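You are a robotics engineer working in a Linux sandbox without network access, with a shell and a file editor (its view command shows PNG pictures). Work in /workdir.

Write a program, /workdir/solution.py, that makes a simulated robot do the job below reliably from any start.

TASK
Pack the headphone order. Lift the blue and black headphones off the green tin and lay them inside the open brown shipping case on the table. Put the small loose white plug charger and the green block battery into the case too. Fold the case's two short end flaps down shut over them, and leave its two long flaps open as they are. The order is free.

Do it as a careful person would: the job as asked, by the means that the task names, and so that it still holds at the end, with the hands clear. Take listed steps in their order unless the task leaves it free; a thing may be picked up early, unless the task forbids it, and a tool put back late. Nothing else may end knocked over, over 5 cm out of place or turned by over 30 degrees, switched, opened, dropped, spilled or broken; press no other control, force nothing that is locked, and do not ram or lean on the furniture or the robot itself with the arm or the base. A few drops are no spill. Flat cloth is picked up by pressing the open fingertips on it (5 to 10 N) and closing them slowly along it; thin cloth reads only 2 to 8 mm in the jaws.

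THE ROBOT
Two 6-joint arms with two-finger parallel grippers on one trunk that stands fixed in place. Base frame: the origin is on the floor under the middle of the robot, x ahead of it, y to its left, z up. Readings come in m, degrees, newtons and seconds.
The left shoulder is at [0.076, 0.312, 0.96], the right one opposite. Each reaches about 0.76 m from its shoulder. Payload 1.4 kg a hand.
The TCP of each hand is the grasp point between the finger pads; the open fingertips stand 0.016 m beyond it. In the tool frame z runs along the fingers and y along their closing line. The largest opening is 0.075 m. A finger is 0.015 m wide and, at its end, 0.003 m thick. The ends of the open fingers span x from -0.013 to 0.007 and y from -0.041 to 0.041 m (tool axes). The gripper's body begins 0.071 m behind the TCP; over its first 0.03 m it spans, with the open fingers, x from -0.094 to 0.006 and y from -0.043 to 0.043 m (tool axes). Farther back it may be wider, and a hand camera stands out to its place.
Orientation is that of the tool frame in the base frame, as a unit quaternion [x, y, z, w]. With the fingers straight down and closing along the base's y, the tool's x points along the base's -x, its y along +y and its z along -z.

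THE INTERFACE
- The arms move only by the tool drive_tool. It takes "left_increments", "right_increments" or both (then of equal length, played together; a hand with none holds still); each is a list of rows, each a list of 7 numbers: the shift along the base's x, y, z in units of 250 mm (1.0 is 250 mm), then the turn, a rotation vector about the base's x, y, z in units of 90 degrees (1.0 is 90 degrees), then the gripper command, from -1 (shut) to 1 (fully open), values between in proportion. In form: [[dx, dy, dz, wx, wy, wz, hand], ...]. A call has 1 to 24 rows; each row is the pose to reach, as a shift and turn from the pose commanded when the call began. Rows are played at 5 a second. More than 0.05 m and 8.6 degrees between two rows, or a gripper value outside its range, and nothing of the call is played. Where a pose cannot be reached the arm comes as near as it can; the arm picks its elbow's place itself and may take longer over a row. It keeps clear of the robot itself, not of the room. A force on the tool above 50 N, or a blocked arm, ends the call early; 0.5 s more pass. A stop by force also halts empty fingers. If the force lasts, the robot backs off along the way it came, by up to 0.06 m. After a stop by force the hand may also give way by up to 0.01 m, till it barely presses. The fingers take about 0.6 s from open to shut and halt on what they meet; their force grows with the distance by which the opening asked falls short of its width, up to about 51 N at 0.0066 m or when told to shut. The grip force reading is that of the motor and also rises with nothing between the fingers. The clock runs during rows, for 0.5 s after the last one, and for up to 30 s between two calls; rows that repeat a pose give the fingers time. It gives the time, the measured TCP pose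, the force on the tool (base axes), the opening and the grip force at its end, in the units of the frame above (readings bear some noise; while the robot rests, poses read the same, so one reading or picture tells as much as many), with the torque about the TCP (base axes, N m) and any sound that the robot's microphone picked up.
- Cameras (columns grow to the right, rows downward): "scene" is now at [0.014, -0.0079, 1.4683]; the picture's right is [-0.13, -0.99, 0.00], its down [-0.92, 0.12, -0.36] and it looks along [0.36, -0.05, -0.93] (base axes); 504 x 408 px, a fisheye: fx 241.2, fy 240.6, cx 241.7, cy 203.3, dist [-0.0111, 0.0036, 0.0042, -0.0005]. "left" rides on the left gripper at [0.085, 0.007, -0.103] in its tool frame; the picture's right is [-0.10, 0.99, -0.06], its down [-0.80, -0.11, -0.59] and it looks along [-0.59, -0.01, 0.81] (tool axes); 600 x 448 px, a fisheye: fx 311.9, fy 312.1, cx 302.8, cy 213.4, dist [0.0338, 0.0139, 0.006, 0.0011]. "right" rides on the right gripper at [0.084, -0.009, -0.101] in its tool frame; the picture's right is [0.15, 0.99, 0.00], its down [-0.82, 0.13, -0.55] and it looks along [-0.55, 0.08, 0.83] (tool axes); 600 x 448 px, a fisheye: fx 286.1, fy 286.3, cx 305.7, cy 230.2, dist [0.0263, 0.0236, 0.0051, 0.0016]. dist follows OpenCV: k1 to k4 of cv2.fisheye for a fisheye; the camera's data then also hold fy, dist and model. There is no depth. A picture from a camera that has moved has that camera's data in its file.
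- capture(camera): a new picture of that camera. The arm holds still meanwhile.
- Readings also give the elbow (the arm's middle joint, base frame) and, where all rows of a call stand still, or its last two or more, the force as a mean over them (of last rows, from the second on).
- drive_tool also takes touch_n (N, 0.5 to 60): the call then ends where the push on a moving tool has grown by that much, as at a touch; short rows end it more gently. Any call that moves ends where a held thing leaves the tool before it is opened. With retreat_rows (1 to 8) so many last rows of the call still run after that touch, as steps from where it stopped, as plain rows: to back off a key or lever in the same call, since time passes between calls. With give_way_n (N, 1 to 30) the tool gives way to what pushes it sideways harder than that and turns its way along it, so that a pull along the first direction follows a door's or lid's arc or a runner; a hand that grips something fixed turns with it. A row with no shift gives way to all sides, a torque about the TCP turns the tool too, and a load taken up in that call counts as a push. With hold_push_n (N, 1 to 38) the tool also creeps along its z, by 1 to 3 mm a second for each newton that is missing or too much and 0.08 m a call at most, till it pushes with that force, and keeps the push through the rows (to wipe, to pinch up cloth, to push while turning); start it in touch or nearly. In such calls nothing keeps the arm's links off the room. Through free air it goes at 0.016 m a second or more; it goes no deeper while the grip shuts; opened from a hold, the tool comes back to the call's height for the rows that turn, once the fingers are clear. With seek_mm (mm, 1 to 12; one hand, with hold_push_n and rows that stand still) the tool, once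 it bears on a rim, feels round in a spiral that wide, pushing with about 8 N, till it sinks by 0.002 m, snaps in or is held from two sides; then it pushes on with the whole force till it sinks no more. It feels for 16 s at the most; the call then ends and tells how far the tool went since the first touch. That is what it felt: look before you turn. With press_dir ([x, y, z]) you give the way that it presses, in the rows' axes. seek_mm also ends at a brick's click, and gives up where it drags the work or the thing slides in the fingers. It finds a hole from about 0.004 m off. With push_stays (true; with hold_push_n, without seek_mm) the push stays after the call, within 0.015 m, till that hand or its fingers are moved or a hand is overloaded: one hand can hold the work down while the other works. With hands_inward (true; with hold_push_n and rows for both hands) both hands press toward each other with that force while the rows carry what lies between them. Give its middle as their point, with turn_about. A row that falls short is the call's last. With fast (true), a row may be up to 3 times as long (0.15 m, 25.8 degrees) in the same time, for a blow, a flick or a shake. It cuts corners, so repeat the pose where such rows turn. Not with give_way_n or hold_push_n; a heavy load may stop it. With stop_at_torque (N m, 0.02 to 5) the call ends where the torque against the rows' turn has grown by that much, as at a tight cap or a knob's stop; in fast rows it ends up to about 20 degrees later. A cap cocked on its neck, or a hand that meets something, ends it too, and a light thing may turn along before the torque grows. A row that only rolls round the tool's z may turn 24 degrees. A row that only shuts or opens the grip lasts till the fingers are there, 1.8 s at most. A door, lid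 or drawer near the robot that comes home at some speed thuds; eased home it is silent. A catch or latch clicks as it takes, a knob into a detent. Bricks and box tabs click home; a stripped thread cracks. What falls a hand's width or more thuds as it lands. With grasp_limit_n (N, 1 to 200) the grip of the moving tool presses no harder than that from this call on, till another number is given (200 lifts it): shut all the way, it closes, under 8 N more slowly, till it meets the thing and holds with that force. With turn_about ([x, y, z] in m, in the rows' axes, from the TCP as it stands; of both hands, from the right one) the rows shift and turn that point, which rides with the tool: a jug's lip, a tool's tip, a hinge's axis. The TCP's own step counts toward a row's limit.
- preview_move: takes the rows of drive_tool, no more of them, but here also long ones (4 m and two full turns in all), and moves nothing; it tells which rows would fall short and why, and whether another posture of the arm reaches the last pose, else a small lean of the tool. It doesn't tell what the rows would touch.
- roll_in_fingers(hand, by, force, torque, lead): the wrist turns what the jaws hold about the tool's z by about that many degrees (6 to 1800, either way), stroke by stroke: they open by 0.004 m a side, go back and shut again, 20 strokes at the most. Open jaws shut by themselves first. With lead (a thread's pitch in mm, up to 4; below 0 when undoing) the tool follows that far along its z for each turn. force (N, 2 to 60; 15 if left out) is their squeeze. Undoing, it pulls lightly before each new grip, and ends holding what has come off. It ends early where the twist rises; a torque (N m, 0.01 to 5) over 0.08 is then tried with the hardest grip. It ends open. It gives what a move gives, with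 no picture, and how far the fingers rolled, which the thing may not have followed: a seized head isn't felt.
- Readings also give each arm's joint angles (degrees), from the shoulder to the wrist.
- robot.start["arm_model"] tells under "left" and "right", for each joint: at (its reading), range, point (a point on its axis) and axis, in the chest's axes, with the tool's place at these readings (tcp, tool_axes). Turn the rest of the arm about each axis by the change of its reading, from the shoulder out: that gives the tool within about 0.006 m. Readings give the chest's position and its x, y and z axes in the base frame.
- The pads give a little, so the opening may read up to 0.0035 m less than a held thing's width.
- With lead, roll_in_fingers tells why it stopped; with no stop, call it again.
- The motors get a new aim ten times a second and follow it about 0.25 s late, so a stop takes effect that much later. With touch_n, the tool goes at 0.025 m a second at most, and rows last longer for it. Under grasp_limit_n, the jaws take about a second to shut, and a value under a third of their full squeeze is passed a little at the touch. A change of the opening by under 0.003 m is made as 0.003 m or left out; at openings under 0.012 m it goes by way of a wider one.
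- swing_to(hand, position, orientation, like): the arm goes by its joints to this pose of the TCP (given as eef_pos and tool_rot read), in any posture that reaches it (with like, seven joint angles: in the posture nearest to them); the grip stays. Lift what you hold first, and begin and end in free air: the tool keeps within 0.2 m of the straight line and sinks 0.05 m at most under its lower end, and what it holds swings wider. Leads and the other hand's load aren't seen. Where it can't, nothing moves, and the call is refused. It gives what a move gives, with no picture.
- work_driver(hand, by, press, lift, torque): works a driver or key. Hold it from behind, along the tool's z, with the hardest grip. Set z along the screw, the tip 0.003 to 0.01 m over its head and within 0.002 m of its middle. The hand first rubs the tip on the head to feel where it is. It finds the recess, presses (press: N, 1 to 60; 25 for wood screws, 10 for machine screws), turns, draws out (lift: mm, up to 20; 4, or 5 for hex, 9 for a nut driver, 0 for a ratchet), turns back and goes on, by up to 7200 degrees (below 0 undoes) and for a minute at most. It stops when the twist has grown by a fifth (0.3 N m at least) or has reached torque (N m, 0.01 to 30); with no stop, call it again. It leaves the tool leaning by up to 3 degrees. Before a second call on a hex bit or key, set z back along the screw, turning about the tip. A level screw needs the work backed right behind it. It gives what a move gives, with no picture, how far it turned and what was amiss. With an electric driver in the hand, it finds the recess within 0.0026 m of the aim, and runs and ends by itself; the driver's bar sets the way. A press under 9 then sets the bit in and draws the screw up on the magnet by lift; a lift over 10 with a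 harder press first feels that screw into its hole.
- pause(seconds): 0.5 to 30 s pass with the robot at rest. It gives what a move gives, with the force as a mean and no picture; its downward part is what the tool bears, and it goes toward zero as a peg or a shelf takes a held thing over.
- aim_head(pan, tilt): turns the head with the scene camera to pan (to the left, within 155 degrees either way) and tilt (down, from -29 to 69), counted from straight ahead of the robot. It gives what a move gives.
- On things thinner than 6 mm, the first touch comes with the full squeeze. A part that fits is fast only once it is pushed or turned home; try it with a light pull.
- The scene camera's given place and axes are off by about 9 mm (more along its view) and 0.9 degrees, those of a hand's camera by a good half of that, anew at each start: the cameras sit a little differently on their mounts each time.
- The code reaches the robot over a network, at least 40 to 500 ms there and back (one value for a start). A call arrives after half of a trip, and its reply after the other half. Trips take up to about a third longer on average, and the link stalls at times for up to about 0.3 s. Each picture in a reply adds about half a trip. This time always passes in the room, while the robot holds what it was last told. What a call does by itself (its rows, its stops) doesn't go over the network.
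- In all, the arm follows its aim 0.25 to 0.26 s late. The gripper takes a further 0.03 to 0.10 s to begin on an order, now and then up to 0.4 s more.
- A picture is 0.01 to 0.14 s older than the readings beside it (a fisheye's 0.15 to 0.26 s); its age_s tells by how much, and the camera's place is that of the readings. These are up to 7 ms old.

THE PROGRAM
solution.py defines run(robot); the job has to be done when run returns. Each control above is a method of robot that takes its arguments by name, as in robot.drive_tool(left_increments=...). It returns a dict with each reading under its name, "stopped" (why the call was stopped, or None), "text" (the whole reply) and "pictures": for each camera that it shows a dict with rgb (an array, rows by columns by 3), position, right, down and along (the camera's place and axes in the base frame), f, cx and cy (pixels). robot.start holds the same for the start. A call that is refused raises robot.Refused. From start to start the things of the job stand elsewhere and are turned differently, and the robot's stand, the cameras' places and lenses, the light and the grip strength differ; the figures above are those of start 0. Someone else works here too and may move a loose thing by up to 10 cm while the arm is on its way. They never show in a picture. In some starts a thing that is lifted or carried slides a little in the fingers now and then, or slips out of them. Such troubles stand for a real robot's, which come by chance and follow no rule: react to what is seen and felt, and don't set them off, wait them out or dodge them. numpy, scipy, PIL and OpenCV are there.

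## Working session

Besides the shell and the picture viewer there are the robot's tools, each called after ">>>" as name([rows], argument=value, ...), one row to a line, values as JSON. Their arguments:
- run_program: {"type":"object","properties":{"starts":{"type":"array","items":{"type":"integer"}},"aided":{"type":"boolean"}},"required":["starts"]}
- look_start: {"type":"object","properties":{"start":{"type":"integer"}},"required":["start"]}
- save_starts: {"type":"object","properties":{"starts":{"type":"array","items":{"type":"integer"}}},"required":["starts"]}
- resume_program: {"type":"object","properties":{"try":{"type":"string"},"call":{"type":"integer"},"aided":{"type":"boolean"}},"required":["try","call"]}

Start 0 reads:
t: 0.0
left_eef_pos: [0.2534, 0.4697, 1.0288]
left_tool_rot: [-0.002, 1.0, 0.005, -0.002]
left_contact_force: [0.3, 0.0, 0.3]
left_wrist_torque: [-0.01, -0.03, 0.05]
left_opening: 0.0749
left_grasp_force: 0.1
left_joint angles: [-35.3, 5.0, 0.0, 88.3, 86.5, 90.6, -35.1]
left_elbow: [0.095, 0.3251, 1.2231]
right_eef_pos: [0.3978, -0.3022, 0.8844]
right_tool_rot: [-0.001, 1.0, -0.003, 0.003]
right_contact_force: [-0.6, -0.7, 0.8]
right_wrist_torque: [0.03, -0.01, 0.03]
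right_opening: 0.0749
right_grasp_force: 0.0
right_joint angles: [-0.2, 26.7, 0.0, 93.4, 59.6, 90.3, -0.3]
right_elbow: [0.1979, -0.2999, 1.1959]
chest position: [0.0002, 0.0, 0.9599]
chest axes: [[1.0, 0.0, 0.0], [0.0, 1.0, 0.0], [0.0, 0.0, 1.0]]
head pan, tilt: [-7.5, 68.8]
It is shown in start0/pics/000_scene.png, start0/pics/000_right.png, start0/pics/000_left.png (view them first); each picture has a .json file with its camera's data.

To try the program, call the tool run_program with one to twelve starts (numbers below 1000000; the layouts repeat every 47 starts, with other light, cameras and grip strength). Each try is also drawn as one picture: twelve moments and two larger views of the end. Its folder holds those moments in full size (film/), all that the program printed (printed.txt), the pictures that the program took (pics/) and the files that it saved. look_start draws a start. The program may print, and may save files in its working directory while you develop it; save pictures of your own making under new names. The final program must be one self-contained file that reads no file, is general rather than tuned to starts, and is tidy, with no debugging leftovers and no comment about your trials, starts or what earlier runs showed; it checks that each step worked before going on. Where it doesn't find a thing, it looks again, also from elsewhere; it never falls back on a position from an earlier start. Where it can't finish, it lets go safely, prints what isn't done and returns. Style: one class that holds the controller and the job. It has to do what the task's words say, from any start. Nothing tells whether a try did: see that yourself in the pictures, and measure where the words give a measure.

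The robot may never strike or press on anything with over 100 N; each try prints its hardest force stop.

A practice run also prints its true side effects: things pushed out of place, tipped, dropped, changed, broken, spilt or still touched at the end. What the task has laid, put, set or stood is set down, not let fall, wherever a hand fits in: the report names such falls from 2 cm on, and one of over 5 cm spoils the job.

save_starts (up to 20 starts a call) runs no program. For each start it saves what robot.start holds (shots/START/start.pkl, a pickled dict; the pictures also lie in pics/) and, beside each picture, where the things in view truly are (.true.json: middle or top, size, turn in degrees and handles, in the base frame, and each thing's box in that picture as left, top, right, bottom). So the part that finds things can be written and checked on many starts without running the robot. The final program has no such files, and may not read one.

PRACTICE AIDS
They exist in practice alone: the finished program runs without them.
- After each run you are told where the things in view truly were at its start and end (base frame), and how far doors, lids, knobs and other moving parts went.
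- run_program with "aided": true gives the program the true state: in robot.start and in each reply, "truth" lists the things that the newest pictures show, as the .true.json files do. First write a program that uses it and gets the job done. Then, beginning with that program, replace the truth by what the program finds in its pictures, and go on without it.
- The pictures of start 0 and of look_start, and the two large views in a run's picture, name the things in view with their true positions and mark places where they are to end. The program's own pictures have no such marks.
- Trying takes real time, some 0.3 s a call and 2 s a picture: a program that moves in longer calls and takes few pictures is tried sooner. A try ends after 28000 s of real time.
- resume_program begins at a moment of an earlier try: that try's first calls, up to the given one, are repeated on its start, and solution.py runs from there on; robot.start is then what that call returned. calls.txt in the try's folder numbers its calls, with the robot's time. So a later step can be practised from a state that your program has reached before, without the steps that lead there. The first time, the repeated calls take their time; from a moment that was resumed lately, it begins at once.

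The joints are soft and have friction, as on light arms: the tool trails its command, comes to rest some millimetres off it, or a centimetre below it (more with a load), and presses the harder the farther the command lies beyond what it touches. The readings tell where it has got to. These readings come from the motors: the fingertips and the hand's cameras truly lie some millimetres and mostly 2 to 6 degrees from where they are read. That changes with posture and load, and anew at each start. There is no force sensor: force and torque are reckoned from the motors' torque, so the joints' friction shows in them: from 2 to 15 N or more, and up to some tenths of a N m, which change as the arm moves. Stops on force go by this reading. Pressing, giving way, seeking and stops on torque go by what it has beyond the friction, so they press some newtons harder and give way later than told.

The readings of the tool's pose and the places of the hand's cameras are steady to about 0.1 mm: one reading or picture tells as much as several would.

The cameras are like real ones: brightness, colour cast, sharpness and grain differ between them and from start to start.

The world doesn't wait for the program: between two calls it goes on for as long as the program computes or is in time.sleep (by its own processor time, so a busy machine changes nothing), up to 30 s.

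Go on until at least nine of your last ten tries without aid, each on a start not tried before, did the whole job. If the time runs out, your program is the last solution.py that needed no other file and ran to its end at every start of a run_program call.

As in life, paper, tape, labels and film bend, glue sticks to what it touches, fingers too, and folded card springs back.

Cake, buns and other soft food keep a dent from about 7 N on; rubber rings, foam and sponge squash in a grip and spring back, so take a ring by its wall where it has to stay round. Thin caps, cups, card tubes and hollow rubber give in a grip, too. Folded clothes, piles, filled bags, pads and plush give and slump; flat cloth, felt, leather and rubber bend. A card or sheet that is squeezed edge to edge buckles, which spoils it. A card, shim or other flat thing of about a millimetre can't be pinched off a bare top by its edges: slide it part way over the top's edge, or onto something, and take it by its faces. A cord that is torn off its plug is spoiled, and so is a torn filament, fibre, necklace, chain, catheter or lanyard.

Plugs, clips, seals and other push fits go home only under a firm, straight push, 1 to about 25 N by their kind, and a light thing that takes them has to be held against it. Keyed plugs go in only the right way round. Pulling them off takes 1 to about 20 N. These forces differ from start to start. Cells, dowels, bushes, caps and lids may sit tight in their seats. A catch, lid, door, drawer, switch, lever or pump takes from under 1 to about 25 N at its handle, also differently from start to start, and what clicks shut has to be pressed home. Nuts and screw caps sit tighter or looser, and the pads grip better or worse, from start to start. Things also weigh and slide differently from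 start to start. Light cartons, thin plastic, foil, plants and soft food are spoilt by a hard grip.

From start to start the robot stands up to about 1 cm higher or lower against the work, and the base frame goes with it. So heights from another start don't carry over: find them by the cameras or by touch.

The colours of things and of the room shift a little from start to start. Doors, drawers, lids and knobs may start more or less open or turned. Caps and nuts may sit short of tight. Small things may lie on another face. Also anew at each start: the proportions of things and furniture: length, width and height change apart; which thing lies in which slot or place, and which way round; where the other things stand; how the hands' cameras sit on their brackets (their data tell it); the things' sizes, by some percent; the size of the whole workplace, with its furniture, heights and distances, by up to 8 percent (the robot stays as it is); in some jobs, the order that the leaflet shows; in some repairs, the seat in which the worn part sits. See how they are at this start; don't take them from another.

```bash
cd /workdir && ls -laR . | head -50 && cat start0/pics/*.json; nproc; free -g; python3 -c "import cv2, scipy, numpy; print(cv2.__version__, scipy.__version__, numpy.__version__)"; pip list 2>/dev/null
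```

```text
.:
total 16
drwxr-xr-x  4 agent agent 4096 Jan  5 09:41 .
drwxr-xr-x 22 root  root  4096 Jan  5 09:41 ..
drwxr-xr-x  2 agent agent 4096 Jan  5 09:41 pics
drwxr-xr-x  3 agent agent 4096 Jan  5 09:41 start0

./pics:
total 8
drwxr-xr-x 2 agent agent 4096 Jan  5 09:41 .
drwxr-xr-x 4 agent agent 4096 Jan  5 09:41 ..

./start0:
total 12
drwxr-xr-x 3 agent agent 4096 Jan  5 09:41 .
drwxr-xr-x 4 agent agent 4096 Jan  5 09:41 ..
drwxr-xr-x 2 agent agent 4096 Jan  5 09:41 pics

./start0/pics:
total 1000
drwxr-xr-x 2 agent agent   4096 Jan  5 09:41 .
drwxr-xr-x 3 agent agent   4096 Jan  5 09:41 ..
-rw-r--r-- 1 agent agent    272 Jan  1  1970 000_left.json
-rw-r--r-- 1 agent agent 390634 Jan  1  1970 000_left.png
-rw-r--r-- 1 agent agent    272 Jan  1  1970 000_right.json
-rw-r--r-- 1 agent agent 348715 Jan  1  1970 000_right.png
-rw-r--r-- 1 agent agent    273 Jan  1  1970 000_scene.json
-rw-r--r-- 1 agent agent 257316 Jan  1  1970 000_scene.png
{"position": [0.1691, 0.4752, 1.1325], "right": [0.0987, 0.9928, 0.0672], "down": [0.8043, -0.1195, 0.582], "along": [0.5859, -0.0034, -0.8103], "f": 311.9, "cx": 302.8, "cy": 213.4, "fy": 312.1, "dist": [0.0338, 0.0139, 0.006, 0.0011], "model": "fisheye", "age_s": 0.165}{"position": [0.313, -0.3106, 0.9849], "right": [-0.1543, 0.988, -0.0052], "down": [0.8204, 0.131, 0.5566], "along": [0.5506, 0.0816, -0.8307], "f": 286.1, "cx": 305.7, "cy": 230.2, "fy": 286.3, "dist": [0.0263, 0.0236, 0.0051, 0.0016], "model": "fisheye", "age_s": 0.215}{"position": [0.014, -0.0079, 1.4683], "right": [-0.1298, -0.9915, 0.0], "down": [-0.9242, 0.121, -0.3624], "along": [0.3593, -0.047, -0.932], "f": 241.2, "cx": 241.7, "cy": 203.3, "fy": 240.6, "dist": [-0.0111, 0.0036, 0.0042, -0.0005], "model": "fisheye", "age_s": 0.198}2
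               total        used        free      shared  buff/cache   available
Mem:               3           0           3           0           0           3
Swap:              0           0           0
4.12.0 1.16.1 2.3.5
```

View /workdir/start0/pics/000_scene.png

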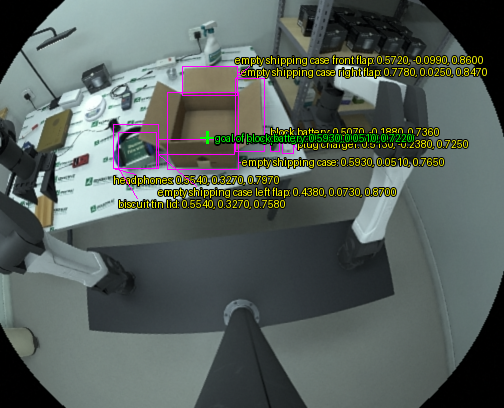

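View /workdir/start0/pics/000_right.png

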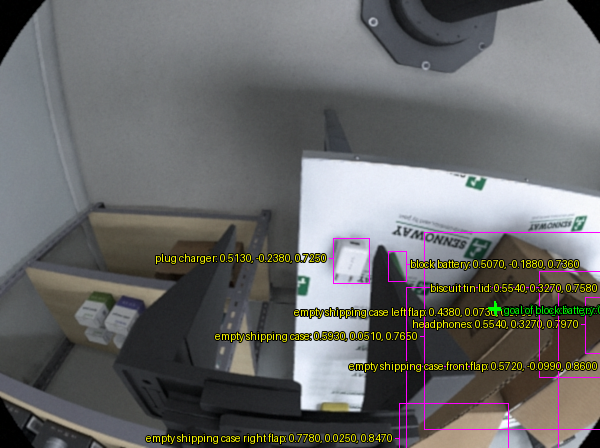

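View /workdir/start0/pics/000_left.png

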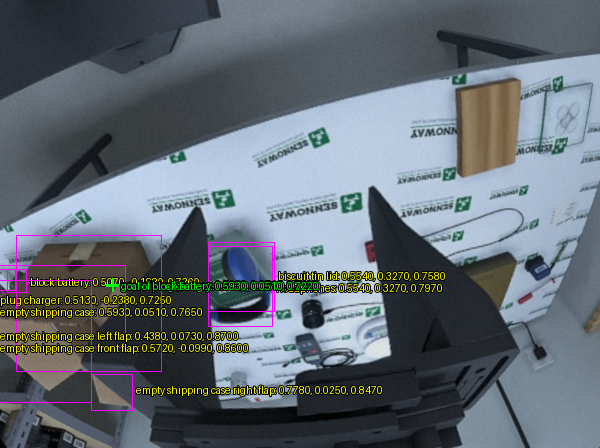

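>>> save_starts(starts=[0,1,2,3,4,5,6,7,8,9,10,11,12,13,14,15,16,17,18,19])

```text
shots/0: start.pkl, pics/000_scene.true.json, pics/000_right.true.json, pics/000_left.true.json
shots/1: start.pkl, pics/000_scene.true.json, pics/000_right.true.json, pics/000_left.true.json
shots/2: start.pkl, pics/000_scene.true.json, pics/000_right.true.json, pics/000_left.true.json
shots/3: start.pkl, pics/000_scene.true.json, pics/000_right.true.json, pics/000_left.true.json
shots/4: start.pkl, pics/000_scene.true.json, pics/000_right.true.json, pics/000_left.true.json
shots/5: start.pkl, pics/000_scene.true.json, pics/000_right.true.json, pics/000_left.true.json
shots/6: start.pkl, pics/000_scene.true.json, pics/000_right.true.json, pics/000_left.true.json
shots/7: start.pkl, pics/000_scene.true.json, pics/000_right.true.json, pics/000_left.true.json
shots/8: start.pkl, pics/000_scene.true.json, pics/000_right.true.json, pics/000_left.true.json
shots/9: start.pkl, pics/000_scene.true.json, pics/000_right.true.json, pics/000_left.true.json
shots/10: start.pkl, pics/000_scene.true.json, pics/000_right.true.json, pics/000_left.true.json
shots/11: start.pkl, pics/000_scene.true.json, pics/000_right.true.json, pics/000_left.true.json
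shots/12: start.pkl, pics/000_scene.true.json, pics/000_right.true.json, pics/000_left.true.json
shots/13: start.pkl, pics/000_scene.true.json, pics/000_right.true.json, pics/000_left.true.json
shots/14: start.pkl, pics/000_scene.true.json, pics/000_right.true.json, pics/000_left.true.json
shots/15: start.pkl, pics/000_scene.true.json, pics/000_right.true.json, pics/000_left.true.json
shots/16: start.pkl, pics/000_scene.true.json, pics/000_right.true.json, pics/000_left.true.json
shots/17: start.pkl, pics/000_scene.true.json, pics/000_right.true.json, pics/000_left.true.json
shots/18: start.pkl, pics/000_scene.true.json, pics/000_right.true.json, pics/000_left.true.json
shots/19: start.pkl, pics/000_scene.true.json, pics/000_right.true.json, pics/000_left.true.json
```

```bash
cd /workdir && ls -R shots | head -40; cat shots/0/pics/*scene.true.json; python3 --version; python3 -c "import matplotlib" ; python3 -c "import torch"; python3 -c "import sklearn"; which gcc g++ cc
```

```text
shots:
0
1
10
11
12
13
14
15
16
17
18
19
2
3
4
5
6
7
8
9

shots/0:
pics
start.pkl

shots/0/pics:
000_left.json
000_left.png
000_left.true.json
000_right.json
000_right.png
000_right.true.json
000_scene.json
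000_scene.png
000_scene.true.json

shots/1:
pics
start.pkl
{"time_s": 0.0, "things": [{"name": "headphones", "centre": [0.554, 0.327, 0.797], "size": [0.151, 0.168, 0.067], "yaw": -75.0, "tilt": 1, "foot_top_z": [0.762, 0.832], "handles": [[0.629, 0.348, 0.778]], "box": [113, 124, 158, 168]}, {"name": "case", "top": [0.593, 0.051, 0.719], "size": [0.275, 0.22], "yaw": -8.0}, {"name": "plug charger", "centre": [0.513, -0.238, 0.725], "size": [0.058, 0.034, 0.023], "yaw": 0.0, "tilt": 0, "foot_top_z": [0.714, 0.737], "box": [282, 139, 293, 153]}, {"name": "empty shipping case", "centre": [0.593, 0.051, 0.765], "size": [0.283, 0.228, 0.103], "yaw": -8.0, "tilt": 0, "foot_top_z": [0.714, 0.816], "box": [167, 92, 238, 169]}, {"name": "block battery", "centre": [0.507, -0.188, 0.736], "size": [0.025, 0.016, 0.045], "yaw": 132.0, "tilt": 0, "foot_top_z": [0.714, 0.759], "box": [270, 139, 279, 151]}, {"name": "empty shipping case right flap", "centre": [0.778, 0.025, 0.847], "handles": [[0.82, 0.019, 0.875]], "moves": "turns", "axis": [0.14, 0.99, 0.0], "pivot": [0.731, 0.031, 0.817], "now": 57.2, "shut_open": [-90.0, 60.0], "box": [182, 66, 237, 95]}, {"name": "empty shipping case left flap", "centre": [0.438, 0.073, 0.87], "handles": [[0.422, 0.075, 0.918]], "moves": "turns", "axis": [-0.14, -0.99, 0.0], "pivot": [0.455, 0.07, 0.817], "now": 18.1, "shut_open": [-90.0, 60.0], "box": [158, 139, 234, 154]}, {"name": "empty shipping case front flap", "centre": [0.572, -0.099, 0.86], "handles": [[0.567, -0.134, 0.896]], "moves": "turns", "axis": [0.99, -0.14, 0.0], "pivot": [0.578, -0.06, 0.821], "now": 45.1, "shut_open": [-90.0, 60.0], "box": [235, 78, 264, 151]}, {"name": "biscuit tin lid", "centre": [0.554, 0.327, 0.758], "size": [0.129, 0.129, 0.013], "yaw": -75.0, "tilt": 0, "foot_top_z":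 [0.751, 0.764], "box": [118, 132, 156, 168]}]}Python 3.13.15Traceback (most recent call last):
  File "<string>", line 1, in <module>
    import matplotlib
ModuleNotFoundError: No module named 'matplotlib'
Traceback (most recent call last):
  File "<string>", line 1, in <module>
    import torch
ModuleNotFoundError: No module named 'torch'
Traceback (most recent call last):
  File "<string>", line 1, in <module>
    import sklearn
ModuleNotFoundError: No module named 'sklearn'
which: no gcc in (/usr/local/sbin:/usr/local/bin:/usr/sbin:/usr/bin:/sbin:/bin)
which: no g++ in (/usr/local/sbin:/usr/local/bin:/usr/sbin:/usr/bin:/sbin:/bin)
which: no cc in (/usr/local/sbin:/usr/local/bin:/usr/sbin:/usr/bin:/sbin:/bin)
```

>>> save_starts(starts=[20,21,22,23,24,25,26,27,28,29,30,31,32,33,34,35,36,37,38,39])

```text
shots/20: start.pkl, pics/000_scene.true.json, pics/000_right.true.json, pics/000_left.true.json
shots/21: start.pkl, pics/000_scene.true.json, pics/000_right.true.json, pics/000_left.true.json
shots/22: start.pkl, pics/000_scene.true.json, pics/000_right.true.json, pics/000_left.true.json
shots/23: start.pkl, pics/000_scene.true.json, pics/000_right.true.json, pics/000_left.true.json
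shots/24: start.pkl, pics/000_scene.true.json, pics/000_right.true.json, pics/000_left.true.json
shots/25: start.pkl, pics/000_scene.true.json, pics/000_right.true.json, pics/000_left.true.json
shots/26: start.pkl, pics/000_scene.true.json, pics/000_right.true.json, pics/000_left.true.json
shots/27: start.pkl, pics/000_scene.true.json, pics/000_right.true.json, pics/000_left.true.json
shots/28: start.pkl, pics/000_scene.true.json, pics/000_right.true.json, pics/000_left.true.json
shots/29: start.pkl, pics/000_scene.true.json, pics/000_right.true.json, pics/000_left.true.json
shots/30: start.pkl, pics/000_scene.true.json, pics/000_right.true.json, pics/000_left.true.json
shots/31: start.pkl, pics/000_scene.true.json, pics/000_right.true.json, pics/000_left.true.json
shots/32: start.pkl, pics/000_scene.true.json, pics/000_right.true.json, pics/000_left.true.json
shots/33: start.pkl, pics/000_scene.true.json, pics/000_right.true.json, pics/000_left.true.json
shots/34: start.pkl, pics/000_scene.true.json, pics/000_right.true.json, pics/000_left.true.json
shots/35: start.pkl, pics/000_scene.true.json, pics/000_right.true.json, pics/000_left.true.json
shots/36: start.pkl, pics/000_scene.true.json, pics/000_right.true.json, pics/000_left.true.json
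shots/37: start.pkl, pics/000_scene.true.json, pics/000_right.true.json, pics/000_left.true.json
shots/38: start.pkl, pics/000_scene.true.json, pics/000_right.true.json, pics/000_left.true.json
shots/39: start.pkl, pics/000_scene.true.json, pics/000_right.true.json, pics/000_left.true.json
```

```bash
cd /workdir && python3 -c "
import pickle, json
s=pickle.load(open('shots/0/start.pkl','rb'))
for k,v in s.items():
    if k=='pictures':
        for c,p in v.items(): print(c,{a:(b if a!='rgb' else (b.shape,b.dtype)) for a,b in p.items()})
    else: print(k,':',v)
"
cat shots/0/pics/000_left.true.json; echo; cat shots/0/pics/000_right.true.json
```

```text
stopped : None
text : t: 0.0
left_eef_pos: [0.2534, 0.4697, 1.0288]
left_tool_rot: [-0.002, 1.0, 0.005, -0.002]
left_contact_force: [0.3, 0.0, 0.3]
left_wrist_torque: [-0.01, -0.03, 0.05]
left_opening: 0.0749
left_grasp_force: 0.1
left_joint angles: [-35.3, 5.0, 0.0, 88.3, 86.5, 90.6, -35.1]
left_elbow: [0.095, 0.3251, 1.2231]
right_eef_pos: [0.3978, -0.3022, 0.8844]
right_tool_rot: [-0.001, 1.0, -0.003, 0.003]
right_contact_force: [-0.6, -0.7, 0.8]
right_wrist_torque: [0.03, -0.01, 0.03]
right_opening: 0.0749
right_grasp_force: 0.0
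right_joint angles: [-0.2, 26.7, 0.0, 93.4, 59.6, 90.3, -0.3]
right_elbow: [0.1979, -0.2999, 1.1959]
chest position: [0.0002, 0.0, 0.9599]
chest axes: [[1.0, 0.0, 0.0], [0.0, 1.0, 0.0], [0.0, 0.0, 1.0]]
head pan, tilt: [-7.5, 68.8]
t : 0.0
left_eef_pos : [0.2534, 0.4697, 1.0288]
left_tool_rot : [-0.002, 1.0, 0.005, -0.002]
left_contact_force : [0.3, 0.0, 0.3]
left_wrist_torque : [-0.01, -0.03, 0.05]
left_opening : 0.0749
left_grasp_force : 0.1
left_joint angles : [-35.3, 5.0, 0.0, 88.3, 86.5, 90.6, -35.1]
left_elbow : [0.095, 0.3251, 1.2231]
right_eef_pos : [0.3978, -0.3022, 0.8844]
right_tool_rot : [-0.001, 1.0, -0.003, 0.003]
right_contact_force : [-0.6, -0.7, 0.8]
right_wrist_torque : [0.03, -0.01, 0.03]
right_opening : 0.0749
right_grasp_force : 0.0
right_joint angles : [-0.2, 26.7, 0.0, 93.4, 59.6, 90.3, -0.3]
right_elbow : [0.1979, -0.2999, 1.1959]
chest position : [0.0002, 0.0, 0.9599]
chest axes : [[1.0, 0.0, 0.0], [0.0, 1.0, 0.0], [0.0, 0.0, 1.0]]
head pan, tilt : [-7.5, 68.8]
scene {'position': array([ 0.014 , -0.0079,  1.4683]), 'right': array([-0.1298, -0.9915,  0.    ]), 'down': array([-0.9242,  0.121 , -0.3624]), 'along': array([ 0.3593, -0.047 , -0.932 ]), 'f': 241.2, 'cx': 241.7, 'cy': 203.3, 'fy': 240.6, 'dist': array([-0.0111,  0.0036,  0.0042, -0.0005]), 'model': 'fisheye', 'age_s': 0.198, 'rgb': ((408, 504, 3), dtype('uint8'))}
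right {'position': array([ 0.313 , -0.3106,  0.9849]), 'right': array([-0.1543,  0.988 , -0.0052]), 'down': array([0.8204, 0.131 , 0.5566]), 'along': array([ 0.5506,  0.0816, -0.8307]), 'f': 286.1, 'cx': 305.7, 'cy': 230.2, 'fy': 286.3, 'dist': array([0.0263, 0.0236, 0.0051, 0.0016]), 'model': 'fisheye', 'age_s': 0.215, 'rgb': ((448, 600, 3), dtype('uint8'))}
left {'position': array([0.1691, 0.4752, 1.1325]), 'right': array([0.0987, 0.9928, 0.0672]), 'down': array([ 0.8043, -0.1195,  0.582 ]), 'along': array([ 0.5859, -0.0034, -0.8103]), 'f': 311.9, 'cx': 302.8, 'cy': 213.4, 'fy': 312.1, 'dist': array([0.0338, 0.0139, 0.006 , 0.0011]), 'model': 'fisheye', 'age_s': 0.165, 'rgb': ((448, 600, 3), dtype('uint8'))}
arm_model : {'left': {'at': [-35.27, 4.96, 0.0, 88.29, 86.55, 90.58, -35.08], 'range': [[-148.0, 173.0], [-88.0, 118.0], [0.0, 0.0], [2.0, 175.0], [-88.0, 88.0], [2.0, 178.0], [-118.0, 118.0]], 'point': [[0.06, 0.3, -0.0409], [0.0763, 0.3115, 0.0], [0.0763, 0.3115, 0.0], [0.095, 0.3247, 0.263], [0.2975, 0.4679, 0.309], [0.3299, 0.4909, 0.2351], [0.2976, 0.4685, 0.1997]], 'axis': [[0.0, 0.0, -1.0], [-0.5775, 0.8164, 0.0], [0.0, 0.0, 0.0], [-0.5775, 0.8164, 0.0], [-0.5775, 0.8164, 0.0], [0.8164, 0.5775, 0.0034], [0.003, -0.0102, 0.9999]], 'slides': [False, False, False, False, False, False, False], 'tcp': [0.2532, 0.4697, 0.0688], 'tool_axes': [[-1.0, -0.0035, 0.003], [-0.0034, 0.9999, 0.0102], [-0.003, 0.0102, -0.9999]]}, 'right': {'at': [-0.17, 26.67, 0.0, 93.39, 59.63, 90.34, -0.28], 'range': [[-148.0, 173.0], [-88.0, 118.0], [0.0, 0.0], [2.0, 175.0], [-88.0, 88.0], [2.0, 178.0], [-118.0, 118.0]], 'point': [[0.06, -0.3, -0.0409], [0.08, -0.3, 0.0], [0.08, -0.3, 0.0], [0.1985, -0.3004, 0.2359], [0.4406, -0.3011, 0.1651], [0.4805, -0.3013, 0.0913], [0.4412, -0.3013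, 0.0558]], 'axis': [[0.0, 0.0, 1.0], [0.003, 1.0, 0.0], [0.0, 0.0, 0.0], [0.003, 1.0, 0.0], [0.003, 1.0, 0.0], [-1.0, 0.003, -0.0054], [0.0054, -0.0059, -1.0]], 'slides': [False, False, False, False, False, False, False], 'tcp': [0.3979, -0.3022, -0.0754], 'tool_axes': [[-1.0, -0.0019, -0.0054], [-0.0019, 1.0, -0.0059], [0.0054, -0.0059, -1.0]]}}
{"time_s": 0.0, "things": [{"name": "headphones", "centre": [0.554, 0.327, 0.797], "size": [0.151, 0.168, 0.067], "yaw": -75.0, "tilt": 1, "foot_top_z": [0.762, 0.832], "handles": [[0.629, 0.348, 0.778]], "box": [208, 246, 272, 326]}, {"name": "case", "top": [0.593, 0.051, 0.719], "size": [0.275, 0.22], "yaw": -8.0}, {"name": "plug charger", "centre": [0.513, -0.238, 0.725], "size": [0.058, 0.034, 0.023], "yaw": 0.0, "tilt": 0, "foot_top_z": [0.714, 0.737], "box": [-5, 269, 15, 290]}, {"name": "empty shipping case", "centre": [0.593, 0.051, 0.765], "size": [0.283, 0.228, 0.103], "yaw": -8.0, "tilt": 0, "foot_top_z": [0.714, 0.816], "box": [16, 235, 161, 371]}, {"name": "block battery", "centre": [0.507, -0.188, 0.736], "size": [0.025, 0.016, 0.045], "yaw": 132.0, "tilt": 0, "foot_top_z": [0.714, 0.759], "box": [7, 269, 26, 292]}, {"name": "empty shipping case right flap", "centre": [0.778, 0.025, 0.847], "handles": [[0.82, 0.019, 0.875]], "moves": "turns", "axis": [0.14, 0.99, 0.0], "pivot": [0.731, 0.031, 0.817], "now": 57.2, "shut_open": [-90.0, 60.0], "box": [91, 374, 132, 410]}, {"name": "empty shipping case left flap", "centre": [0.438, 0.073, 0.87], "handles": [[0.422, 0.075, 0.918]], "moves": "turns", "axis": [-0.14, -0.99, 0.0], "pivot": [0.455, 0.07, 0.817], "now": 18.1, "shut_open": [-90.0, 60.0], "box": [-28, 265, 125, 347]}, {"name": "empty shipping case front flap", "centre": [0.572, -0.099, 0.86], "handles": [[0.567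, -0.134, 0.896]], "moves": "turns", "axis": [0.99, -0.14, 0.0], "pivot": [0.578, -0.06, 0.821], "now": 45.1, "shut_open": [-90.0, 60.0], "box": [-36, 280, 91, 402]}, {"name": "biscuit tin lid", "centre": [0.554, 0.327, 0.758], "size": [0.129, 0.129, 0.013], "yaw": -75.0, "tilt": 0, "foot_top_z": [0.751, 0.764], "box": [208, 242, 274, 311]}]}
{"time_s": 0.0, "things": [{"name": "headphones", "centre": [0.554, 0.327, 0.797], "size": [0.151, 0.168, 0.067], "yaw": -75.0, "tilt": 1, "foot_top_z": [0.762, 0.832], "handles": [[0.629, 0.348, 0.778]], "box": [585, 297, 655, 353]}, {"name": "case", "top": [0.593, 0.051, 0.719], "size": [0.275, 0.22], "yaw": -8.0}, {"name": "plug charger", "centre": [0.513, -0.238, 0.725], "size": [0.058, 0.034, 0.023], "yaw": 0.0, "tilt": 0, "foot_top_z": [0.714, 0.737], "box": [333, 238, 369, 283]}, {"name": "empty shipping case", "centre": [0.593, 0.051, 0.765], "size": [0.283, 0.228, 0.103], "yaw": -8.0, "tilt": 0, "foot_top_z": [0.714, 0.816], "box": [424, 232, 632, 429]}, {"name": "block battery", "centre": [0.507, -0.188, 0.736], "size": [0.025, 0.016, 0.045], "yaw": 132.0, "tilt": 0, "foot_top_z": [0.714, 0.759], "box": [388, 251, 406, 281]}, {"name": "empty shipping case right flap", "centre": [0.778, 0.025, 0.847], "handles": [[0.82, 0.019, 0.875]], "moves": "turns", "axis": [0.14, 0.99, 0.0], "pivot": [0.731, 0.031, 0.817], "now": 57.2, "shut_open": [-90.0, 60.0], "box": [399, 403, 508, 475]}, {"name": "empty shipping case left flap", "centre": [0.438, 0.073, 0.87], "handles": [[0.422, 0.075, 0.918]], "moves": "turns", "axis": [-0.14, -0.99, 0.0], "pivot": [0.455, 0.07, 0.817], "now": 18.1, "shut_open": [-90.0, 60.0], "box": [539, 271, 658, 377]}, {"name": "empty shipping case front flap", "centre": [0.572, -0.099, 0.86], "handles": [[0.567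, -0.134, 0.896]], "moves": "turns", "axis": [0.99, -0.14, 0.0], "pivot": [0.578, -0.06, 0.821], "now": 45.1, "shut_open": [-90.0, 60.0], "box": [406, 287, 558, 450]}, {"name": "biscuit tin lid", "centre": [0.554, 0.327, 0.758], "size": [0.129, 0.129, 0.013], "yaw": -75.0, "tilt": 0, "foot_top_z": [0.751, 0.764], "box": [613, 292, 648, 321]}]}
```

>>> save_starts(starts=[40,41,42,43,44,45,46,47,48,49,50,51,52,53,54,55,56,57,58,59])

```text
shots/40: start.pkl, pics/000_scene.true.json, pics/000_right.true.json, pics/000_left.true.json
shots/41: start.pkl, pics/000_scene.true.json, pics/000_right.true.json, pics/000_left.true.json
shots/42: start.pkl, pics/000_scene.true.json, pics/000_right.true.json, pics/000_left.true.json
shots/43: start.pkl, pics/000_scene.true.json, pics/000_right.true.json, pics/000_left.true.json
shots/44: start.pkl, pics/000_scene.true.json, pics/000_right.true.json, pics/000_left.true.json
shots/45: start.pkl, pics/000_scene.true.json, pics/000_right.true.json, pics/000_left.true.json
shots/46: start.pkl, pics/000_scene.true.json, pics/000_right.true.json, pics/000_left.true.json
shots/47: start.pkl, pics/000_scene.true.json, pics/000_right.true.json, pics/000_left.true.json
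shots/48: start.pkl, pics/000_scene.true.json, pics/000_right.true.json, pics/000_left.true.json
shots/49: start.pkl, pics/000_scene.true.json, pics/000_right.true.json, pics/000_left.true.json
shots/50: start.pkl, pics/000_scene.true.json, pics/000_right.true.json, pics/000_left.true.json
shots/51: start.pkl, pics/000_scene.true.json, pics/000_right.true.json, pics/000_left.true.json
shots/52: start.pkl, pics/000_scene.true.json, pics/000_right.true.json, pics/000_left.true.json
shots/53: start.pkl, pics/000_scene.true.json, pics/000_right.true.json, pics/000_left.true.json
shots/54: start.pkl, pics/000_scene.true.json, pics/000_right.true.json, pics/000_left.true.json
shots/55: start.pkl, pics/000_scene.true.json, pics/000_right.true.json, pics/000_left.true.json
shots/56: start.pkl, pics/000_scene.true.json, pics/000_right.true.json, pics/000_left.true.json
shots/57: start.pkl, pics/000_scene.true.json, pics/000_right.true.json, pics/000_left.true.json
shots/58: start.pkl, pics/000_scene.true.json, pics/000_right.true.json, pics/000_left.true.json
shots/59: start.pkl, pics/000_scene.true.json, pics/000_right.true.json, pics/000_left.true.json
```

```bash
cd /workdir && mkdir -p tools view && cat > tools/common.py <<'E'
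import pickle, json, numpy as np, cv2, glob, os
def load(n):
    s=pickle.load(open(f'/workdir/shots/{n}/start.pkl','rb'))
    T={}
    for c in ['left','right','scene']:
        for t in json.load(open(f'/workdir/shots/{n}/pics/000_{c}.true.json'))['things']:
            T[t['name']]=t
    return s,T
def montage(ims,cols):
    h=max(i.shape[0] for i in ims); w=max(i.shape[1] for i in ims)
    rows=(len(ims)+cols-1)//cols
    M=np.zeros((rows*h,cols*w,3),np.uint8)
    for k,i in enumerate(ims):
        if i.ndim==2: i=np.dstack([i]*3)
        M[k//cols*h:k//cols*h+i.shape[0],k%cols*w:k%cols*w+i.shape[1]]=i
    return M
def save(name,rgb):
    cv2.imwrite('/workdir/view/'+name,np.ascontiguousarray(rgb[...,::-1]))
E
python3 - <<'E'
import sys; sys.path.insert(0,'tools')
from common import *
for n in range(40):
    s,T=load(n)
    print(n,'L',s['left_eef_pos'],'R',s['right_eef_pos'],s['head pan, tilt'],s['chest position'])
    for k in ['empty shipping case','headphones','biscuit tin lid','plug charger','block battery']:
        t=T.get(k)
        if t: print('    ',k[-8:],t['centre'],t['size'],t['yaw'],t['tilt'],t['foot_top_z'],t.get('handles',''))
        else: print('    ',k,'missing')
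    print('    ',[(k[20:],t['now']) for k,t in T.items() if 'flap' in k], [k for k in T if 'flap' not in k and k not in ['empty shipping case','headphones','biscuit tin lid','plug charger','block battery','case']])
    if n>=15: break
E
```

```text
0 L [0.2534, 0.4697, 1.0288] R [0.3978, -0.3022, 0.8844] [-7.5, 68.8] [0.0002, 0.0, 0.9599]
     ing case [0.593, 0.051, 0.765] [0.283, 0.228, 0.103] -8.0 0 [0.714, 0.816] 
     adphones [0.554, 0.327, 0.797] [0.151, 0.168, 0.067] -75.0 1 [0.762, 0.832] [[0.629, 0.348, 0.778]]
      tin lid [0.554, 0.327, 0.758] [0.129, 0.129, 0.013] -75.0 0 [0.751, 0.764] 
      charger [0.513, -0.238, 0.725] [0.058, 0.034, 0.023] 0.0 0 [0.714, 0.737] 
      battery [0.507, -0.188, 0.736] [0.025, 0.016, 0.045] 132.0 0 [0.714, 0.759] 
     [('right flap', 57.2), ('left flap', 18.1), ('front flap', 45.1)] []
1 L [0.3068, 0.3004, 0.8849] R [0.3084, -0.3005, 0.885] [12.3, 35.4] [-0.0001, -0.0002, 0.96]
     ing case [0.562, -0.044, 0.872] [0.304, 0.245, 0.111] -105.0 0 [0.816, 0.927] 
     adphones [0.572, 0.305, 0.906] [0.163, 0.181, 0.072] -105.0 1 [0.868, 0.944] [[0.653, 0.283, 0.885]]
      tin lid [0.572, 0.305, 0.864] [0.138, 0.138, 0.014] -105.0 0 [0.857, 0.871] 
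      charger [0.367, -0.266, 0.83] [0.063, 0.037, 0.027] -99.0 0 [0.816, 0.843] 
      battery [0.47, -0.359, 0.842] [0.028, 0.019, 0.051] 21.0 0 [0.816, 0.868] 
     [('right flap', 54.5), ('left flap', 37.8), ('front flap', 45.0)] ['biscuit tin', 'music player minus button']
2 L [0.2521, 0.4753, 1.0113] R [0.2627, -0.071, 1.0122] [6.6, 32.4] [0.0003, -0.0, 0.9601]
     ing case [0.588, 0.062, 0.754] [0.268, 0.216, 0.098] -35.0 0 [0.705, 0.803] 
     adphones [0.568, 0.329, 0.784] [0.144, 0.159, 0.064] -96.0 1 [0.751, 0.817] [[0.641, 0.322, 0.766]]
      tin lid [0.567, 0.329, 0.747] [0.122, 0.122, 0.012] -96.0 0 [0.741, 0.753] 
      charger [0.585, -0.201, 0.717] [0.062, 0.036, 0.024] -154.0 0 [0.705, 0.729] 
      battery [0.435, -0.228, 0.728] [0.025, 0.016, 0.045] 59.0 0 [0.705, 0.751] 
     [('right flap', 51.8), ('left flap', 11.7), ('front flap', 45.0)] []
3 L [0.2918, 0.3774, 0.886] R [0.3977, -0.2992, 0.8855] [23.8, 44.3] [0.0002, 0.0, 0.96]
     ing case [0.428, 0.074, 0.854] [0.321, 0.258, 0.117] 102.0 0 [0.796, 0.912] 
     adphones [0.511, 0.427, 0.89] [0.172, 0.19, 0.076] -73.0 1 [0.85, 0.93] [[0.596, 0.454, 0.868]]
      tin lid [0.511, 0.427, 0.846] [0.146, 0.146, 0.015] -73.0 0 [0.839, 0.853] 
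      charger [0.448, -0.187, 0.809] [0.065, 0.038, 0.025] -147.0 0 [0.796, 0.821] 
      battery [0.319, -0.146, 0.821] [0.028, 0.018, 0.051] -169.0 0 [0.796, 0.847] 
     [('right flap', 22.8), ('left flap', 32.6), ('back flap', 45.2), ('front flap', 45.0)] ['biscuit tin', 'music player minus button']
4 L [0.3983, 0.2987, 0.8867] R [0.3074, -0.298, 0.8846] [-2.7, 50.5] [0.0001, 0.0, 0.9599]
     ing case [0.523, -0.042, 0.786] [0.284, 0.228, 0.103] 34.0 0 [0.735, 0.838] 
     adphones [0.412, 0.197, 0.818] [0.152, 0.168, 0.068] -67.0 1 [0.783, 0.853] [[0.484, 0.229, 0.799]]
      tin lid [0.412, 0.197, 0.779] [0.129, 0.129, 0.013] -67.0 0 [0.772, 0.785] 
      charger [0.66, -0.243, 0.747] [0.057, 0.033, 0.025] -79.0 0 [0.735, 0.759] 
      battery [0.564, -0.281, 0.758] [0.025, 0.017, 0.046] -34.0 0 [0.735, 0.781] 
     [('right flap', 42.9), ('left flap', 38.8), ('back flap', 45.0)] ['biscuit tin', 'audio lead speaker plug', 'black speaker', 'music player minus button', 'music player plus button', 'music player play button', 'music player']
5 L [0.3935, 0.2969, 0.892] R [0.4831, -0.194, 0.8747] [-36.5, 66.7] [0.0, -0.0001, 0.9599]
     ing case [0.584, -0.188, 0.87] [0.329, 0.265, 0.12] -164.0 0 [0.81, 0.93] 
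     adphones [0.614, 0.122, 0.907] [0.176, 0.195, 0.078] -82.0 1 [0.866, 0.948] [[0.704, 0.135, 0.885]]
      tin lid [0.613, 0.122, 0.862] [0.15, 0.15, 0.015] -82.0 0 [0.854, 0.869] 
     plug charger missing
      battery [0.488, -0.621, 0.837] [0.029, 0.019, 0.052] 141.0 0 [0.81, 0.863] 
     [('right flap', 53.7), ('left flap', 33.5), ('front flap', 45.1), ('back flap', 45.1)] ['biscuit tin', 'music player', 'pine board', 'audio lead', 'black speaker']
6 L [0.3217, 0.5427, 0.8878] R [0.3982, -0.3038, 0.8844] [-6.3, 50.5] [0.0, -0.0001, 0.9601]
     ing case [0.598, 0.04, 0.795] [0.295, 0.237, 0.107] 123.0 0 [0.741, 0.848] 
     adphones [0.611, 0.332, 0.828] [0.158, 0.175, 0.07] -104.0 1 [0.791, 0.865] [[0.689, 0.312, 0.808]]
      tin lid [0.61, 0.332, 0.787] [0.134, 0.134, 0.013] -104.0 0 [0.78, 0.794] 
      charger [0.461, -0.18, 0.753] [0.06, 0.035, 0.025] 169.0 0 [0.741, 0.766] 
      battery [0.435, -0.289, 0.764] [0.026, 0.017, 0.047] 97.0 0 [0.741, 0.788] 
     [('right flap', 48.5), ('left flap', 9.7), ('back flap', 45.0)] ['pine board', 'biscuit tin', 'music player']
7 L [0.2818, 0.4349, 1.0208] R [0.3196, -0.2309, 1.0237] [-22.1, 50.9] [-0.0, 0.0, 0.9599]
     ing case [0.518, -0.049, 0.761] [0.278, 0.223, 0.101] 142.0 0 [0.71, 0.811] 
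     adphones [0.752, 0.097, 0.792] [0.149, 0.165, 0.066] -124.0 1 [0.757, 0.827] [[0.815, 0.054, 0.773]]
     biscuit tin lid missing
      charger [0.382, -0.262, 0.722] [0.055, 0.032, 0.023] -5.0 0 [0.71, 0.733] 
      battery [0.293, -0.204, 0.733] [0.025, 0.016, 0.045] -55.0 0 [0.71, 0.756] 
     [('right flap', 33.5), ('left flap', 58.9), ('back flap', 45.1)] ['granite tile']
8 L [0.3053, 0.2997, 1.0241] R [0.3026, -0.142, 1.0243] [17.7, 39.3] [-0.0002, -0.0, 0.9599]
     ing case [0.588, -0.048, 0.765] [0.27, 0.217, 0.098] 54.0 0 [0.716, 0.814] 
     adphones [0.363, 0.227, 0.796] [0.144, 0.16, 0.064] -37.0 1 [0.762, 0.829] [[0.407, 0.286, 0.777]]
      tin lid [0.362, 0.226, 0.758] [0.123, 0.123, 0.012] -37.0 0 [0.752, 0.765] 
     plug charger missing
     block battery missing
     [('right flap', 54.0), ('left flap', 44.3), ('back flap', 45.0), ('front flap', 45.1)] ['biscuit tin', 'audio lead speaker plug', 'music player minus button', 'black speaker', 'music player plus button', 'music player play button', 'music player', 'audio lead jack plug']
9 L [0.2379, 0.4609, 1.0341] R [0.3969, -0.2971, 0.8839] [4.7, 52.4] [-0.0001, 0.0, 0.96]
     ing case [0.594, 0.246, 0.884] [0.331, 0.267, 0.12] 175.0 0 [0.824, 0.944] 
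     adphones [0.684, 0.596, 0.921] [0.177, 0.197, 0.079] -83.0 1 [0.88, 0.962] [[0.775, 0.607, 0.898]]
     biscuit tin lid missing
      charger [0.68, -0.107, 0.836] [0.066, 0.038, 0.024] -163.0 0 [0.824, 0.848] 
      battery [0.43, -0.072, 0.85] [0.028, 0.019, 0.052] -144.0 0 [0.824, 0.876] 
     [('right flap', 30.1), ('left flap', 55.0), ('front flap', 45.2), ('back flap', 45.1)] []
10 L [0.3977, 0.2969, 0.8855] R [0.3977, -0.3016, 0.8843] [-5.7, 30.9] [0.0001, 0.0001, 0.96]
     ing case [0.67, -0.021, 0.854] [0.313, 0.252, 0.114] -116.0 0 [0.797, 0.911] 
     adphones [0.72, 0.372, 0.889] [0.168, 0.186, 0.075] -89.0 1 [0.85, 0.928] [[0.806, 0.374, 0.868]]
      tin lid [0.719, 0.372, 0.846] [0.142, 0.142, 0.014] -89.0 0 [0.838, 0.853] 
      charger [0.597, -0.284, 0.81] [0.061, 0.035, 0.027] 162.0 0 [0.797, 0.823] 
      battery [0.532, -0.349, 0.822] [0.028, 0.018, 0.051] 160.0 0 [0.797, 0.848] 
     [('right flap', 33.8), ('left flap', 22.1), ('front flap', 45.1)] ['biscuit tin']
11 L [0.2791, 0.4398, 1.0126] R [0.304, -0.1336, 1.015] [-24.7, 68.8] [0.0, -0.0001, 0.96]
     ing case [0.517, -0.03, 0.755] [0.273, 0.22, 0.099] -173.0 0 [0.705, 0.804] 
     adphones [0.569, 0.278, 0.785] [0.146, 0.162, 0.065] -111.0 1 [0.751, 0.819] [[0.639, 0.251, 0.767]]
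      tin lid [0.568, 0.278, 0.748] [0.124, 0.124, 0.012] -111.0 0 [0.741, 0.754] 
      charger [0.42, -0.283, 0.716] [0.06, 0.035, 0.023] 6.0 0 [0.705, 0.728] 
      battery [0.346, -0.343, 0.728] [0.025, 0.016, 0.046] -9.0 0 [0.705, 0.75] 
     [('right flap', 51.6), ('left flap', 15.0), ('back flap', 45.1), ('front flap', 45.0)] ['biscuit tin']
12 L [0.3059, 0.3004, 0.8846] R [0.3972, -0.2985, 0.8843] [17.0, 60.0] [0.0, 0.0002, 0.9599]
     ing case [0.583, 0.149, 0.858] [0.304, 0.245, 0.111] 2.0 0 [0.803, 0.914] 
     adphones [0.627, 0.419, 0.899] [0.174, 0.193, 0.077] -104.0 1 [0.858, 0.939] [[0.714, 0.398, 0.877]]
      tin lid [0.627, 0.419, 0.854] [0.148, 0.148, 0.015] -104.0 0 [0.846, 0.861] 
      charger [0.584, -0.277, 0.816] [0.069, 0.04, 0.026] 31.0 0 [0.803, 0.829] 
      battery [0.58, -0.229, 0.828] [0.028, 0.018, 0.051] -161.0 0 [0.803, 0.854] 
     [('right flap', 35.3), ('left flap', 22.7), ('back flap', 45.0), ('front flap', 45.1)] ['biscuit tin']
13 L [0.2674, 0.4551, 1.0205] R [0.2499, -0.1112, 1.0229] [-15.0, 32.3] [-0.0002, -0.0, 0.9601]
     ing case [0.57, 0.015, 0.762] [0.274, 0.221, 0.1] -9.0 0 [0.712, 0.812] 
     adphones [0.729, 0.263, 0.793] [0.147, 0.163, 0.065] -83.0 1 [0.759, 0.827] [[0.804, 0.272, 0.774]]
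     biscuit tin lid missing
     plug charger missing
      battery [0.472, -0.268, 0.735] [0.025, 0.016, 0.045] 98.0 0 [0.712, 0.757] 
     [('right flap', 16.3), ('left flap', 19.0), ('front flap', 45.0)] []
14 L [0.2926, 0.3757, 0.8846] R [0.3976, -0.2999, 0.8843] [13.7, 54.1] [-0.0, 0.0001, 0.9601]
     ing case [0.503, 0.051, 0.887] [0.342, 0.276, 0.124] 79.0 0 [0.824, 0.949] 
     adphones [0.575, 0.408, 0.925] [0.183, 0.203, 0.081] -100.0 1 [0.883, 0.968] [[0.668, 0.391, 0.902]]
      tin lid [0.575, 0.408, 0.878] [0.156, 0.156, 0.016] -100.0 0 [0.87, 0.886] 
      charger [0.454, -0.284, 0.838] [0.066, 0.039, 0.028] 95.0 0 [0.824, 0.852] 
      battery [0.445, -0.216, 0.85] [0.028, 0.019, 0.052] 49.0 0 [0.824, 0.876] 
     [('right flap', 52.0), ('left flap', 32.0), ('back flap', 45.0), ('front flap', 45.2)] ['biscuit tin']
15 L [0.2946, 0.4134, 1.0207] R [0.278, -0.1841, 1.0238] [24.0, 50.3] [0.0001, -0.0, 0.96]
     ing case [0.495, -0.115, 0.765] [0.27, 0.218, 0.098] 0.0 0 [0.716, 0.814] 
     adphones [0.54, 0.259, 0.795] [0.145, 0.16, 0.064] -90.0 1 [0.761, 0.829] [[0.615, 0.259, 0.777]]
      tin lid [0.54, 0.259, 0.758] [0.123, 0.123, 0.012] -90.0 0 [0.751, 0.764] 
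     plug charger missing
      battery [0.357, -0.278, 0.738] [0.025, 0.016, 0.045] 144.0 0 [0.716, 0.761] 
     [('right flap', 24.0), ('left flap', 46.4), ('front flap', 45.1), ('back flap', 45.1)] ['biscuit tin']
```

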